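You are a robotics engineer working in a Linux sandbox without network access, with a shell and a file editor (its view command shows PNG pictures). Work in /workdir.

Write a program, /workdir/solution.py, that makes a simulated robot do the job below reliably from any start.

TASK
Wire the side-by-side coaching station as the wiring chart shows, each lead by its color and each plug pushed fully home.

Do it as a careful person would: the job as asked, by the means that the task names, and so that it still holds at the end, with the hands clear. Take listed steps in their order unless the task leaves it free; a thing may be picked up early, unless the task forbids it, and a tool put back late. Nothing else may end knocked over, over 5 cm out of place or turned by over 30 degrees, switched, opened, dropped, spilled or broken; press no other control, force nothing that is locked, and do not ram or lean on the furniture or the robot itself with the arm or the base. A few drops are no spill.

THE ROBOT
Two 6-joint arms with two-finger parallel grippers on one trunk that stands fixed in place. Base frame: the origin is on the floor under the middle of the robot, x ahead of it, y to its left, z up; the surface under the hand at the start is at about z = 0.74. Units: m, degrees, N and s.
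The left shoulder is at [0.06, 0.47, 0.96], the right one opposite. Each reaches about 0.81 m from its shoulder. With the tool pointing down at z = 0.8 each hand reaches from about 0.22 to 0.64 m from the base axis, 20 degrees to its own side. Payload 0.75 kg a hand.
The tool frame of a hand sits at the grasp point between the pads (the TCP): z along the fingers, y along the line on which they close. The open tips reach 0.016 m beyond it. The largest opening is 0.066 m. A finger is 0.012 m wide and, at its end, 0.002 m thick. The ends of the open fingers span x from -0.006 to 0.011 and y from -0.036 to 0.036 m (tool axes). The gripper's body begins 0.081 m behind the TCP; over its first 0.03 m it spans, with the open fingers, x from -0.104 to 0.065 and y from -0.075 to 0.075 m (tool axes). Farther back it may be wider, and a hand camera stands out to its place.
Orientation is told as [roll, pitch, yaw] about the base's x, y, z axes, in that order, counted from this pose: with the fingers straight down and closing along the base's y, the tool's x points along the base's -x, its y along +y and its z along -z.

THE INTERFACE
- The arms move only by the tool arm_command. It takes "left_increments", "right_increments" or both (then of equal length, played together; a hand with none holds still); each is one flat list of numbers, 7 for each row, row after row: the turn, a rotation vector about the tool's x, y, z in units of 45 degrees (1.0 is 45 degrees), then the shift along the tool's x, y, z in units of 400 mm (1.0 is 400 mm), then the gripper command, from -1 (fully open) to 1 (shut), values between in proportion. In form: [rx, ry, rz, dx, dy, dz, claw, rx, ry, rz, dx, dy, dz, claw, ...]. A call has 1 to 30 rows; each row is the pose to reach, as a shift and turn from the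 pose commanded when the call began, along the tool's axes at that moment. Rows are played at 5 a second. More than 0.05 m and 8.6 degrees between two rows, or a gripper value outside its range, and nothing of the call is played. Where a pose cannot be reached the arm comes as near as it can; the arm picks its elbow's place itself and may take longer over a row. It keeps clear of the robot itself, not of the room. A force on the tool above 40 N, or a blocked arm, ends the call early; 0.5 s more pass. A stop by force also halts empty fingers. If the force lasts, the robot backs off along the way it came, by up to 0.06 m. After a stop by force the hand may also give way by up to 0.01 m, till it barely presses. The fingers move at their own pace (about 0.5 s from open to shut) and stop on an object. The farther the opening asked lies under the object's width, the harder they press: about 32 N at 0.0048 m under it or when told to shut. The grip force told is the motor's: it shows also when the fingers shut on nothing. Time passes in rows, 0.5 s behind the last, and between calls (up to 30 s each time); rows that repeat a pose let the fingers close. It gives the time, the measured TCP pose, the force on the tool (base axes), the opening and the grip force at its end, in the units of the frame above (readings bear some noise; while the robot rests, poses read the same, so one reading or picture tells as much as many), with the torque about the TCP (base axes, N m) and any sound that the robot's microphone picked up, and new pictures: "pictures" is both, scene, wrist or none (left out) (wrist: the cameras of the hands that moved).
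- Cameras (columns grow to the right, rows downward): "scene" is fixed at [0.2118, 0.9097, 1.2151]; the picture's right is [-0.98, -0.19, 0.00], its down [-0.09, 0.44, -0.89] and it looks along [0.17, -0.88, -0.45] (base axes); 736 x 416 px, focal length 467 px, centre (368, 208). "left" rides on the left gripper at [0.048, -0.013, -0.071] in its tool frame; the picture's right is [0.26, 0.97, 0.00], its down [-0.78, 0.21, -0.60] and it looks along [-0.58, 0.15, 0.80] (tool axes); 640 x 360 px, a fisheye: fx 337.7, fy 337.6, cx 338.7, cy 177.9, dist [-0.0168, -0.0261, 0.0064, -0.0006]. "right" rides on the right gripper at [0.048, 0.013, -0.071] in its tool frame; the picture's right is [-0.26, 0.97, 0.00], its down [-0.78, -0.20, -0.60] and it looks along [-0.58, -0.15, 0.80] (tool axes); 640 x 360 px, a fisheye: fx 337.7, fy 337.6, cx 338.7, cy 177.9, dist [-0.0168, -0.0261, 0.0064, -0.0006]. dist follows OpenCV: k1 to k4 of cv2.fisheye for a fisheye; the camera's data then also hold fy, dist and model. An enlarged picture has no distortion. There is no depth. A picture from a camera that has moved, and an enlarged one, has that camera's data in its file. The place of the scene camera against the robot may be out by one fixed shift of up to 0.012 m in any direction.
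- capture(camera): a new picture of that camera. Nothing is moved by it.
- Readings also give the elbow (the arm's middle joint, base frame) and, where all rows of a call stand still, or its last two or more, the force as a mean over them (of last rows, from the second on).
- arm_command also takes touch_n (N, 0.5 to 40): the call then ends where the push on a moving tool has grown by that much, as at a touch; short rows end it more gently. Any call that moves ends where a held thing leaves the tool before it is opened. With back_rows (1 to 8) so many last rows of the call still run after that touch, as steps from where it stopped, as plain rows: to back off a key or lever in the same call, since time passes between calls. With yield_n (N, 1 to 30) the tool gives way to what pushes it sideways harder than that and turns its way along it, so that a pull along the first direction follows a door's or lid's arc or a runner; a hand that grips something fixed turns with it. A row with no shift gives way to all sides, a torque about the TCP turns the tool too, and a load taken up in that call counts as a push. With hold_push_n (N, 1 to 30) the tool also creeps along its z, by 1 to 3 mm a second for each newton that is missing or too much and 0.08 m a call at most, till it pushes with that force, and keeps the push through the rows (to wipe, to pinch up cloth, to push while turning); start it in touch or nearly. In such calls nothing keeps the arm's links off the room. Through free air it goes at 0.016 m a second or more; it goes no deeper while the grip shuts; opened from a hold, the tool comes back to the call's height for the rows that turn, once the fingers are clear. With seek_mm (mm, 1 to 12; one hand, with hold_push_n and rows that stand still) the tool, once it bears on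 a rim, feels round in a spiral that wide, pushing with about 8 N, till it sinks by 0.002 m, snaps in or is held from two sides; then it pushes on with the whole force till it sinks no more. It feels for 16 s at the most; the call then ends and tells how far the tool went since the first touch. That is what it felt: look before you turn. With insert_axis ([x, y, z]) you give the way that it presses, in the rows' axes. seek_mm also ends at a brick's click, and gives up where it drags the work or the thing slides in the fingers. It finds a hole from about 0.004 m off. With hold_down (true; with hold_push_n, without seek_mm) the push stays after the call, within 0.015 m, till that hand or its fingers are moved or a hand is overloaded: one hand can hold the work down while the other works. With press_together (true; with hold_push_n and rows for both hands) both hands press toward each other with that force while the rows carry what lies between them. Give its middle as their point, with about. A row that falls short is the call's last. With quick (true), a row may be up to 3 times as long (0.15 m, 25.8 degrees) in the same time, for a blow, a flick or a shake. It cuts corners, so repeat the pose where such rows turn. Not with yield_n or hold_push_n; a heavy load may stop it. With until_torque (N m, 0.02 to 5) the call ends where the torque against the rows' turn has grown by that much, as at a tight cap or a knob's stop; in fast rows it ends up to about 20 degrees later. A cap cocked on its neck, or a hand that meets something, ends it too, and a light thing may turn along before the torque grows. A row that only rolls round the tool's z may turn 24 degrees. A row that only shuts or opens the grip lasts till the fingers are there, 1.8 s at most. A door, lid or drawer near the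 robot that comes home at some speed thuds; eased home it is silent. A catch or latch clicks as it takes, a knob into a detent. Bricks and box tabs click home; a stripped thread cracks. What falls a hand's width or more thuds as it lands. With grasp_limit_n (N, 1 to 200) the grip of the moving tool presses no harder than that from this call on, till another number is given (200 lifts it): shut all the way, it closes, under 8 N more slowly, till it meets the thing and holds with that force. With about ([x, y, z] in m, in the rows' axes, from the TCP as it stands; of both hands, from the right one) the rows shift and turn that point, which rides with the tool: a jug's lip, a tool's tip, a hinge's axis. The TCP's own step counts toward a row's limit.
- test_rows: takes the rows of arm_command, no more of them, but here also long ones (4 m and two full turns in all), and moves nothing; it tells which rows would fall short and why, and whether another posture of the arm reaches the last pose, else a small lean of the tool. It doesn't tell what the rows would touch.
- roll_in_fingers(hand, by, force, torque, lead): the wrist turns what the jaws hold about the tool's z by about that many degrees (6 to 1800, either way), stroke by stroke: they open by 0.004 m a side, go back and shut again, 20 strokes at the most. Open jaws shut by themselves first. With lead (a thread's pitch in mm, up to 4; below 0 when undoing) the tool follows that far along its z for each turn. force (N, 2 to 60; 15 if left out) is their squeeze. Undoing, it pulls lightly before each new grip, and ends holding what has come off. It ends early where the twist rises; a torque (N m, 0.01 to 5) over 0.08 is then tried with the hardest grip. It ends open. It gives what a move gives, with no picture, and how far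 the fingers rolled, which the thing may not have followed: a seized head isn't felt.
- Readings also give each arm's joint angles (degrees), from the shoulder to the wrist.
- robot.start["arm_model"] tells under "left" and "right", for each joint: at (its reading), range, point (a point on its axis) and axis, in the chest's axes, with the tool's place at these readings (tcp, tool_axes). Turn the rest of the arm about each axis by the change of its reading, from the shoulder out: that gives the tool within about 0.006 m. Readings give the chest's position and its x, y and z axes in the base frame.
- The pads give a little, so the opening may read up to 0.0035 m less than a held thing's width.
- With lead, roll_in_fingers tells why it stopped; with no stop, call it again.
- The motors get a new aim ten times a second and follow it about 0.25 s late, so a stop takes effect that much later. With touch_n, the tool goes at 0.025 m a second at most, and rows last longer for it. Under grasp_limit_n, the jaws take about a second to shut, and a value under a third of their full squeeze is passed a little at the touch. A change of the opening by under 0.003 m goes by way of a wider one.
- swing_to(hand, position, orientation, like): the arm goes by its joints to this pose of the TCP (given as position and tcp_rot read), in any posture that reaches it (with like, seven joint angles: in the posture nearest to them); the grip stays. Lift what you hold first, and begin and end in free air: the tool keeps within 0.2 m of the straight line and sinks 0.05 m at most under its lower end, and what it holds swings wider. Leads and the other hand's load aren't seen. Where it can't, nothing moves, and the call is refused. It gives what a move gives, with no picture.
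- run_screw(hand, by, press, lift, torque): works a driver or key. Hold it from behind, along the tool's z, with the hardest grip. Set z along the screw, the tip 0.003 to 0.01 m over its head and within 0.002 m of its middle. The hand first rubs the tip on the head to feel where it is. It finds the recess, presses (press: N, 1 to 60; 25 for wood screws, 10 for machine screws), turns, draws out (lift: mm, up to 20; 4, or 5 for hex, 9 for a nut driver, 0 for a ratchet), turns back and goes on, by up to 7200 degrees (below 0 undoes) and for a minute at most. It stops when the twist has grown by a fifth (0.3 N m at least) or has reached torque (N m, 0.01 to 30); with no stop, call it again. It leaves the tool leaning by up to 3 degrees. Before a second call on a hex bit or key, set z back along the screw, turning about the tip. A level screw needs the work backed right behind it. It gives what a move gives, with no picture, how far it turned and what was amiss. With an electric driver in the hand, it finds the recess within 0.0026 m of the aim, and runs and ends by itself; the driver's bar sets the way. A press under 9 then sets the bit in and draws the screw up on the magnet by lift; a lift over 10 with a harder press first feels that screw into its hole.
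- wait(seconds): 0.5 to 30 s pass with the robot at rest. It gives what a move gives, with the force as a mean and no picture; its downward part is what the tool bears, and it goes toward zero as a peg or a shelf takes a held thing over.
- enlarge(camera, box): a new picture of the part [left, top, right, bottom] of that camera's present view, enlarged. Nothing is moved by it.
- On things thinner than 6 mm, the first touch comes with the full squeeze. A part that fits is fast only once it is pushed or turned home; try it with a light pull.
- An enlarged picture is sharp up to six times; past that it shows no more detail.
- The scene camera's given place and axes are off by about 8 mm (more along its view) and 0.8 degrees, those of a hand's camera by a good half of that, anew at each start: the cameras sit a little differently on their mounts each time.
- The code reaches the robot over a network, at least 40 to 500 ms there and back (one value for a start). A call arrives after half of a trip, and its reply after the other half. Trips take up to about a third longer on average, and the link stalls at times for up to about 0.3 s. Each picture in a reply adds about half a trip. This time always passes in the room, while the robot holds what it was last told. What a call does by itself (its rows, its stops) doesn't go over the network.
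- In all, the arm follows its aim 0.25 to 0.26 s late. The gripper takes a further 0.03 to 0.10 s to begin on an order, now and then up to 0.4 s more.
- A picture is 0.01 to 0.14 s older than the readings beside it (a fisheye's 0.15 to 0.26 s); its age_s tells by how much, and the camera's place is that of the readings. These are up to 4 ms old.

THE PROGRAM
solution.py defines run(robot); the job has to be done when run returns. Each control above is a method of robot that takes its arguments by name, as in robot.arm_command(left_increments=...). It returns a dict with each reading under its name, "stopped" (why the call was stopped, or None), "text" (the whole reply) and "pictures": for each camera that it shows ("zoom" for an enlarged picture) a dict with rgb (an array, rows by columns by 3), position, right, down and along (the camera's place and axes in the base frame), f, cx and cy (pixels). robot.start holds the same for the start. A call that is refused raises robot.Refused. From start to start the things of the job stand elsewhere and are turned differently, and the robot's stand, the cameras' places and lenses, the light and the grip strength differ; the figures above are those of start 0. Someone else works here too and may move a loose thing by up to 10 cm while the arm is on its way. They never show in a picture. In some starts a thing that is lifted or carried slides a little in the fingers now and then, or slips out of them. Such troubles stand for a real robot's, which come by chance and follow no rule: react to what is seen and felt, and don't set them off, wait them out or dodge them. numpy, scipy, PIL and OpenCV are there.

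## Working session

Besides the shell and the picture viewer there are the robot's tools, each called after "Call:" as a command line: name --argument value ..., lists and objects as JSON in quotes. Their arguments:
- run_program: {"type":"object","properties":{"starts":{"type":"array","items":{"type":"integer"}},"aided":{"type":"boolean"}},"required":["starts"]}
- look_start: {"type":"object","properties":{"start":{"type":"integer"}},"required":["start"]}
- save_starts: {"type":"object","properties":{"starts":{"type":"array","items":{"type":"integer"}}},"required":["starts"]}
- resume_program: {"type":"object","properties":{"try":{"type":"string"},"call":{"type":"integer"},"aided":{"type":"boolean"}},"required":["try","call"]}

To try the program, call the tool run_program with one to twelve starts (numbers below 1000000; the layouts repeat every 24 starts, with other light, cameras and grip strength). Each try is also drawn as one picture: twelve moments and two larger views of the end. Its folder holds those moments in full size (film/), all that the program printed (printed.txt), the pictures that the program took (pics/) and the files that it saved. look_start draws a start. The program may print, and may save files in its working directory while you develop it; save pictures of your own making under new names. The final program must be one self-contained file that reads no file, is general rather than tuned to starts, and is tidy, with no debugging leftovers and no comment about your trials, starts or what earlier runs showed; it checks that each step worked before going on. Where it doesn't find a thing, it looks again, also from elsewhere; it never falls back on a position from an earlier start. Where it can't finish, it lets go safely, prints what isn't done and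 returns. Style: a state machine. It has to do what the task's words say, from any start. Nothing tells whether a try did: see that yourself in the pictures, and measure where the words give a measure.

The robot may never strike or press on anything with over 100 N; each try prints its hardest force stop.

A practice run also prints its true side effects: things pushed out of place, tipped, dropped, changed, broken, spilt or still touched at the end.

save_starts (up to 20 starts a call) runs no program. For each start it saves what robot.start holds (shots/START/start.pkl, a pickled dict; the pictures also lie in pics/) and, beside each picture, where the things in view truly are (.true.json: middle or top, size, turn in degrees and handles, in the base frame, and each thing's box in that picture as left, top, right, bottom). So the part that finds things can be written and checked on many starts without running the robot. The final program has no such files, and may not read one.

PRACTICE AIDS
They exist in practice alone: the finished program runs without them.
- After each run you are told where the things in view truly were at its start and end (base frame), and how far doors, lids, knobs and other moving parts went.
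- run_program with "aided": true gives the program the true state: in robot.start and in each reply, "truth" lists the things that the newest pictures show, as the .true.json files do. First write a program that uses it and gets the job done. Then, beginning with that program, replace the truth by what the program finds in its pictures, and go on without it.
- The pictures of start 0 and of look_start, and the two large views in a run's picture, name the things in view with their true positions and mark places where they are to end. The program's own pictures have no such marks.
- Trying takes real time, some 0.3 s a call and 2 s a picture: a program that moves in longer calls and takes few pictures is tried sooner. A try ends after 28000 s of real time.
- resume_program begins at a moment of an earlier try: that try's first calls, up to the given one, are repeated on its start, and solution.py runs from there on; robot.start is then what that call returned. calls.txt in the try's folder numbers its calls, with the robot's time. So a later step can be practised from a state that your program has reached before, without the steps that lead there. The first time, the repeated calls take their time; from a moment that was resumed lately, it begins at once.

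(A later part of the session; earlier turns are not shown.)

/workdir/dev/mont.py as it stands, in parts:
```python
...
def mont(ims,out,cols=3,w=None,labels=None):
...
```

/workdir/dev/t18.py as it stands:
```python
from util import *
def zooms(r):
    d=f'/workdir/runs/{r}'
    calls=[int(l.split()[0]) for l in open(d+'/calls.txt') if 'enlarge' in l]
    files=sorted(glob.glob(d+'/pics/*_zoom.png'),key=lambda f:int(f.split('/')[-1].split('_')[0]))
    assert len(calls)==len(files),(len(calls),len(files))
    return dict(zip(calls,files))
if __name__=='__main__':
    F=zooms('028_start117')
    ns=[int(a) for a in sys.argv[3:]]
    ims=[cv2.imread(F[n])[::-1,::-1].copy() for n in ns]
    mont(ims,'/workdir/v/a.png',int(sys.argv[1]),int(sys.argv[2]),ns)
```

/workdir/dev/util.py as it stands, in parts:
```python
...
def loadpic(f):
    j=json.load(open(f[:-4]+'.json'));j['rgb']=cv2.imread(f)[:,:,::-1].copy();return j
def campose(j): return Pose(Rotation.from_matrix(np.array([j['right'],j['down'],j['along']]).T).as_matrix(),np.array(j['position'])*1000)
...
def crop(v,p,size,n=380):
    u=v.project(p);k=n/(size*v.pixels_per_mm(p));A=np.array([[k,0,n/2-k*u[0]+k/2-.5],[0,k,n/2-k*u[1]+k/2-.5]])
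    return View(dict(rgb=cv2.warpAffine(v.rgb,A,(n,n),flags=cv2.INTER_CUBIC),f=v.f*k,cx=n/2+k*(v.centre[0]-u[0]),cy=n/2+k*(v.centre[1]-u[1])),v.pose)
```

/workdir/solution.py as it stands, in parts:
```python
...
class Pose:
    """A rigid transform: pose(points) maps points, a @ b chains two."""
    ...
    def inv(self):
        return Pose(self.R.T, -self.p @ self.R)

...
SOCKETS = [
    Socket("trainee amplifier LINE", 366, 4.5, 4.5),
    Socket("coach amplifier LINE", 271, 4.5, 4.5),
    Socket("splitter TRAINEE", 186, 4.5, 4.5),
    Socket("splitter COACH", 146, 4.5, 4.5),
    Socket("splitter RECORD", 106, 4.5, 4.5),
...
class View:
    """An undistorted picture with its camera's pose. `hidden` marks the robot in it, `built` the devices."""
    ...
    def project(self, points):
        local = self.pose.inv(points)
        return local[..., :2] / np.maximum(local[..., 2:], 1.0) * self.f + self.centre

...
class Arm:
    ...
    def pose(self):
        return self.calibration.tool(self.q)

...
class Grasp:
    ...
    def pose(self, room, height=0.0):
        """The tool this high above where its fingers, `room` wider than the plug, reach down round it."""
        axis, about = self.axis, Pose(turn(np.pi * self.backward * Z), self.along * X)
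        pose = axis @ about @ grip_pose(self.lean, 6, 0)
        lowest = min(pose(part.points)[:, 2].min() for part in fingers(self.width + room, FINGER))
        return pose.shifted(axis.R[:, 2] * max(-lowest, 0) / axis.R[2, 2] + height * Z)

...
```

View /workdir/v/a.png

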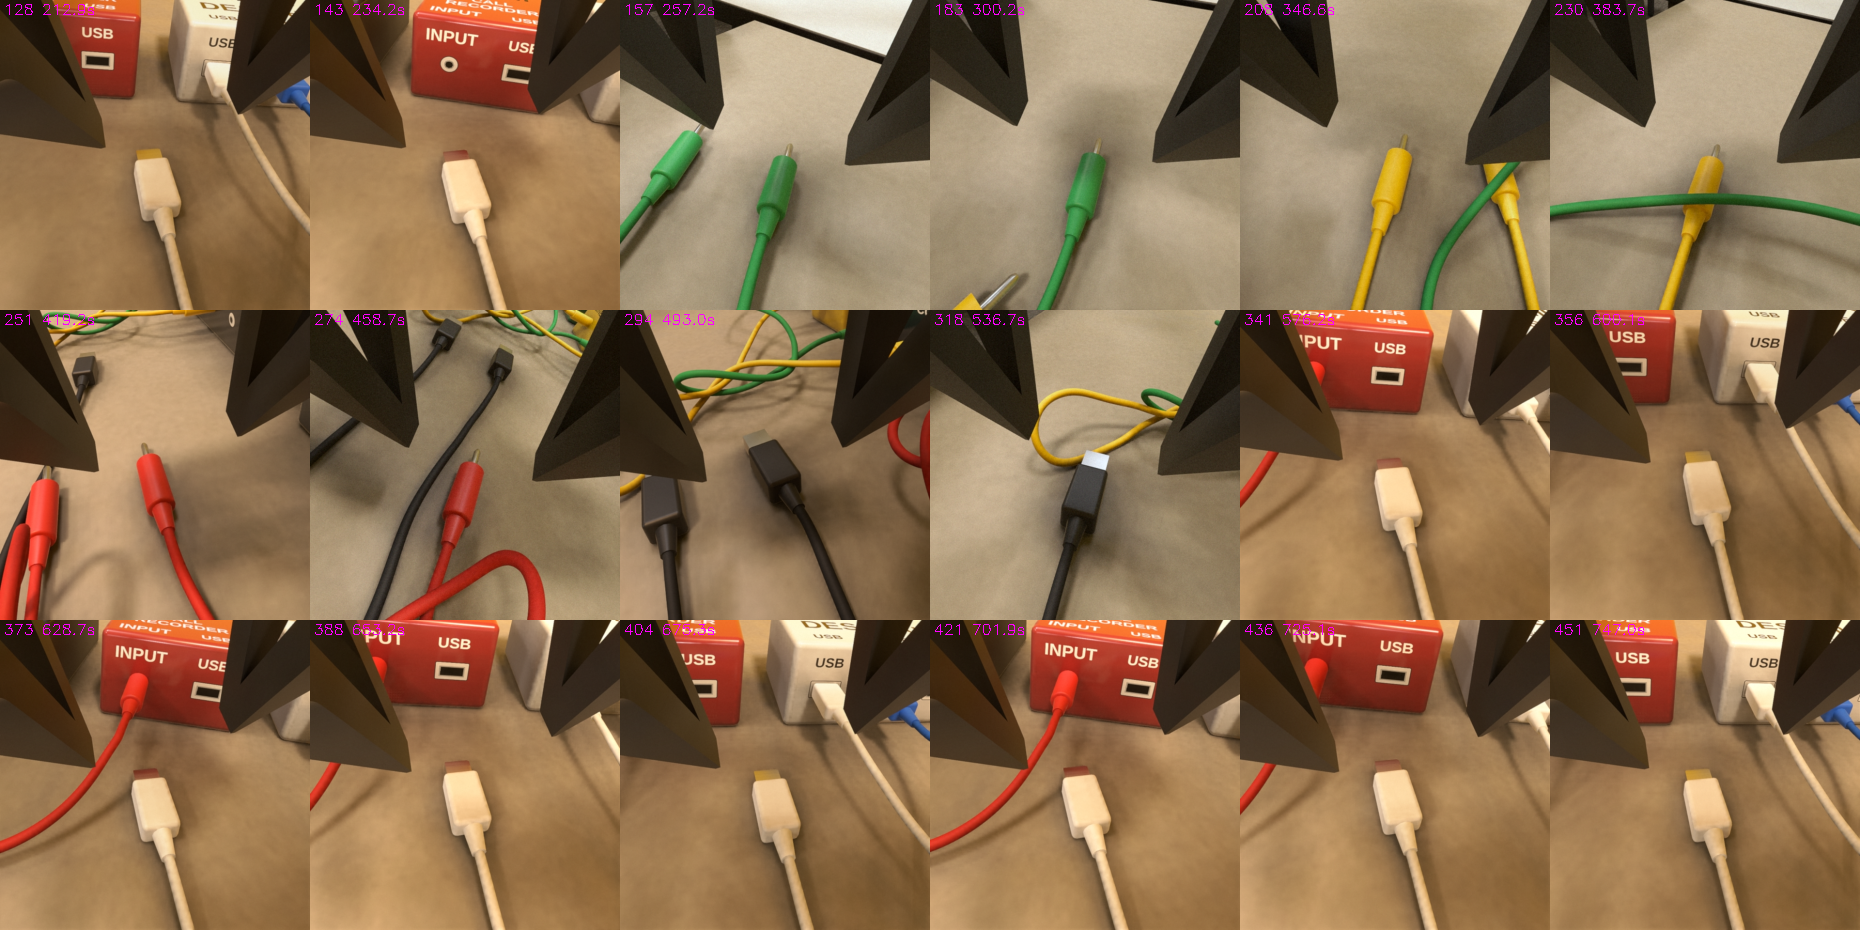

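View /workdir/v/b.png

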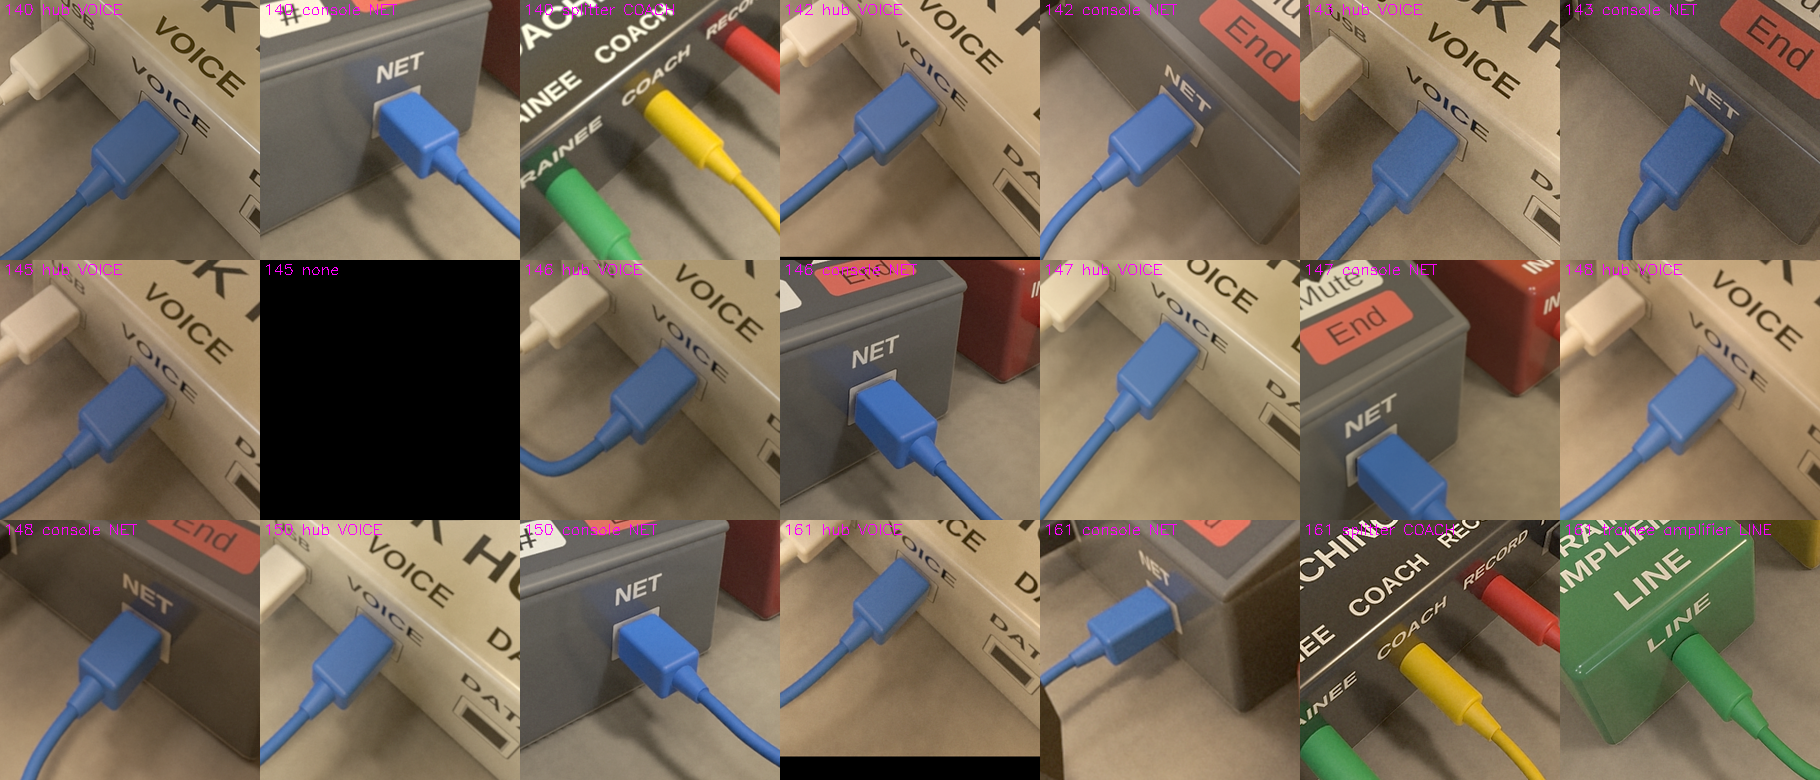

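```bash
cd /workdir && md5sum solution.py dev/final_v11.py && cat dev/t27.py && ls -d */ && ls -d runs/* 2>/dev/null | tail -15
```

```text
dbe1a0224bff5a3688528bbb5ec9d31f  solution.py
dbe1a0224bff5a3688528bbb5ec9d31f  dev/final_v11.py
from t18 import *
r='031_start144';F=zooms(r)
C=[l.split() for l in open(f'/workdir/runs/{r}/calls.txt')]
T=[int(c[0]) for c in C if c[3]=='test_rows'];ns=[n-1 for n in T][-18:]
mont([cv2.imread(F[n])[::-1,::-1].copy() for n in ns],'/workdir/v/a.png',6,310,[f'{n} {C[n-1][1]}s' for n in ns])
ORG={140:(519,355),142:(519,355),143:(519,255),145:(569,355),146:(519,355),147:(519,455),148:(569,455),150:(569,405),161:(569,405)}
ims=[];N=[]
for s,(x,y) in ORG.items():
    F=zooms(f'031_start{s}');S=Pose(p=(x+13,y-366,740));best={};ks=(11,7)+((3,) if s in (140,161) else ())+((0,) if s==161 else ())
    for n in list(F)[-16:]:
        pic=loadpic(F[n]);v=View(pic,S.inv@campose(pic))
        if not 600<v.f<1100: continue
        for k in ks:
            u=v.project(SOCKETS[k].centre-12*X);h,w=v.rgb.shape[:2]
            if 50<u[0]<w-50 and 50<u[1]<h-50 and v.pose.p[2]>120 and np.linalg.norm(v.pose.p-SOCKETS[k].centre)<260: best[k]=(n,v)
    for k in ks:
        if k in best:
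            n,v=best[k];c=crop(v,SOCKETS[k].centre-10*X,85,260);ims.append((255*(c.rgb[::-1,::-1,::-1]/255)**.75).astype('u1'));N.append(f'{s} {SOCKETS[k].name}')
        else: ims.append(np.zeros((260,260,3),'u1'));N.append(f'{s} none')
mont(ims,'/workdir/v/b.png',7,260,N)
dev/
pics/
runs/
shots/
src/
start0/
v/
runs/030_start135
runs/030_start136
runs/030_start137
runs/030_start138
runs/030_start141
runs/031_start140
runs/031_start142
runs/031_start143
runs/031_start144
runs/031_start145
runs/031_start146
runs/031_start147
runs/031_start148
runs/031_start150
runs/031_start161
```

```bash
cd /workdir/dev && cat > t28.py <<'EOF'
from t18 import *
s=145;x,y=569,355
F=zooms(f'031_start{s}');S=Pose(p=(x+13,y-366,740));out=[]
for k in (11,7):
    print(k,SOCKETS[k].name,SOCKETS[k].centre)
    got=[]
    for n in list(F)[-40:]:
        pic=loadpic(F[n]);v=View(pic,S.inv@campose(pic))
        u=v.project(SOCKETS[k].centre-12*X);h,w=v.rgb.shape[:2]
        d=np.linalg.norm(v.pose.p-SOCKETS[k].centre)
        if 15<u[0]<w-15 and 15<u[1]<h-15 and d<400: got.append((n,v,d))
    print([(n,round(v.f),round(d)) for n,v,d in got], list(F)[-1])
    for n,v,d in got[-4:]:
        c=crop(v,SOCKETS[k].centre-10*X,85,380);out.append(((255*(c.rgb[::-1,::-1,::-1]/255)**.75).astype('u1'),f'{s} {SOCKETS[k].name} call {n}'))
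mont([o[0] for o in out],'/workdir/v/c145.png',4,380,[o[1] for o in out])
EOF
timeout 120 python3 t28.py; cat /workdir/runs/031_start145/printed.txt | tail -20; echo ----; cat /workdir/runs/031_start144/printed.txt | tail -30; grep -n "thickness" /workdir/solution.py
```

```text
11 hub VOICE [   0.  -344.    28.2]
[(179, 607, 145), (319, 597, 392), (324, 614, 211)] 324
7 console NET [  0.  -94.   28.2]
[(109, 618, 263), (116, 639, 261), (118, 586, 132), (177, 640, 310), (196, 640, 326), (233, 574, 316), (248, 600, 315), (257, 641, 317), (259, 629, 162), (315, 598, 385), (317, 605, 307), (319, 597, 217), (322, 610, 269), (324, 614, 357)] 324
black lead: the fingers shut on nothing
All plugs are home.
----
white lead: the plug is not held by its sides
white lead: the plug is not held by its sides
white lead: the plug is not held by its sides
yellow lead: it is not where it was seen
white lead: the plug is not held by its sides
white lead: the plug is not held by its sides
white lead: it does not lie as it seemed to
white lead: the plug is not held by its sides
white lead: the plug is not held by its sides
white lead: the plug is not held by its sides
white lead: it does not lie as it seemed to
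white lead: the plug is not held by its sides
white lead: the plug is not held by its sides
white lead: the plug is not held by its sides
white lead: it does not lie as it seemed to
Not done, or not seen done: white lead into recorder USB
1089:    def thickness(self):
1924:        if (self.holding or self.tow) and arm.thickness < plug.shape.width + 2.5:  # a cable may be caught above the shut tips
1932:        return self.held is not None and self.arm.thickness > 0.6 * self.held.shape.height
1949:        if abs(arm.thickness - held.shape.width) > 0.8:
2035:            on_side = not held.shape.round and abs(arm.thickness - held.shape.height) < 1
```

View /workdir/v/c145.png

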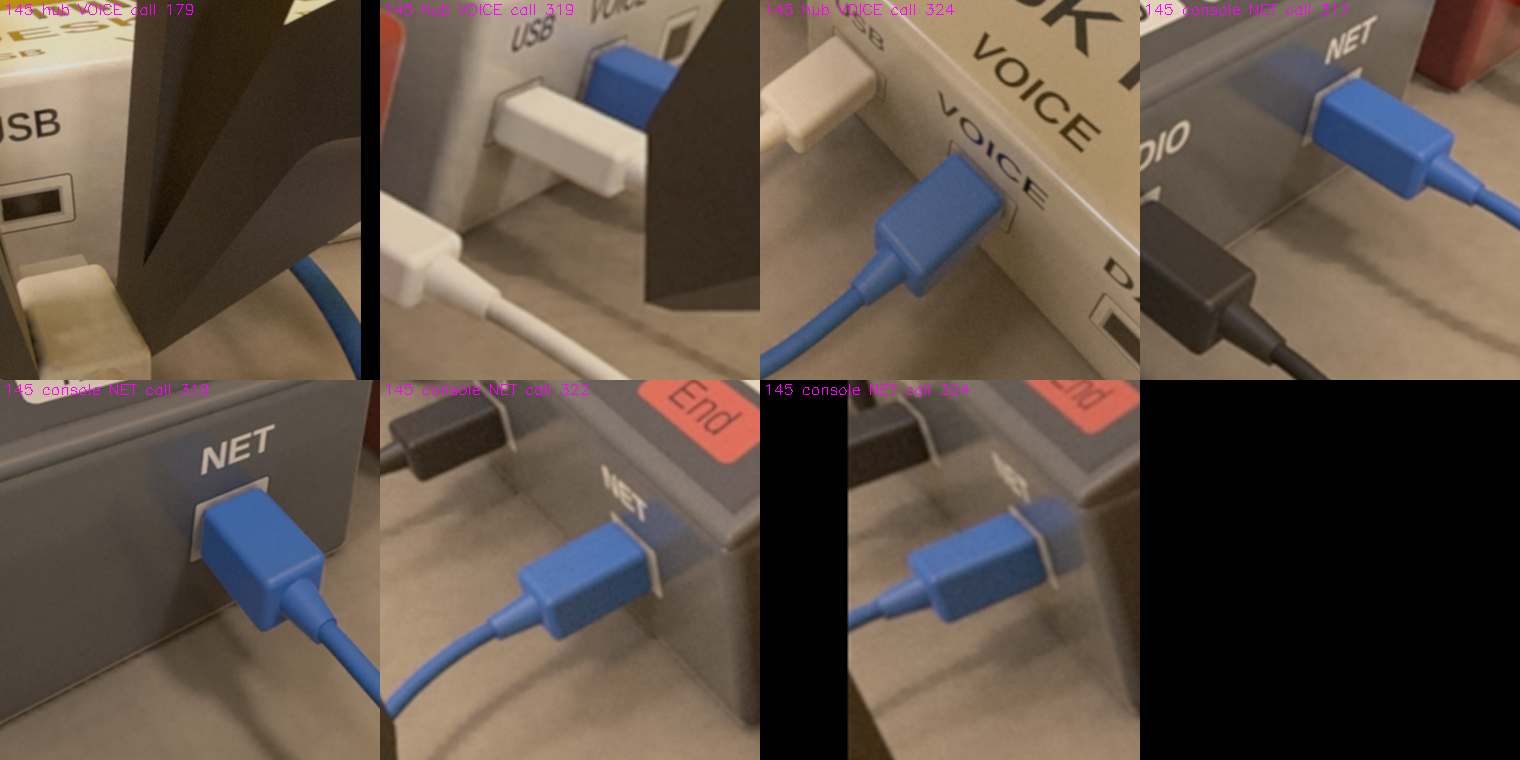

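```bash
cd /workdir/runs && for d in 031_start*; do echo "== $d"; sort $d/printed.txt | uniq -c; done; cd /workdir && python3 -m py_compile solution.py && grep -nE "open\(|imread|imwrite|pickle|truth" solution.py; md5sum solution.py
```

```text
== 031_start140
      1 All plugs are home.
== 031_start142
      1 All plugs are home.
== 031_start143
      1 All plugs are home.
      4 black lead: a plug cannot be gripped where it lies
      1 black lead: a plug is out of sight
      5 black lead: it does not lie as it seemed to
      4 black lead: it is not where it was seen
      1 black lead: something else is between the fingers
      1 black lead: the plug is not in its socket
== 031_start144
      1 Not done, or not seen done: white lead into recorder USB
      3 white lead: it does not lie as it seemed to
     11 white lead: the plug is not held by its sides
      1 yellow lead: it is not where it was seen
== 031_start145
      1 All plugs are home.
      1 black lead: the fingers shut on nothing
== 031_start146
      1 All plugs are home.
      1 yellow lead: it is not where it was seen
== 031_start147
      1 All plugs are home.
      4 white lead: it does not lie as it seemed to
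      1 white lead: it is not where it was seen
      1 white lead: the plug does not go in as it is held
      1 yellow lead: the plug is not fully home
== 031_start148
      1 All plugs are home.
      1 black lead: it does not lie as it seemed to
      1 white lead: a finger came down on something
      1 white lead: it does not lie as it seemed to
== 031_start150
      1 All plugs are home.
      1 black lead: a finger came down on something
      1 black lead: it does not lie as it seemed to
      1 red lead: the fingers shut on nothing
== 031_start161
      1 All plugs are home.
      1 black lead: the plug does not go in as it is held
      2 green lead: a finger came down on something
dbe1a0224bff5a3688528bbb5ec9d31f  solution.py
```

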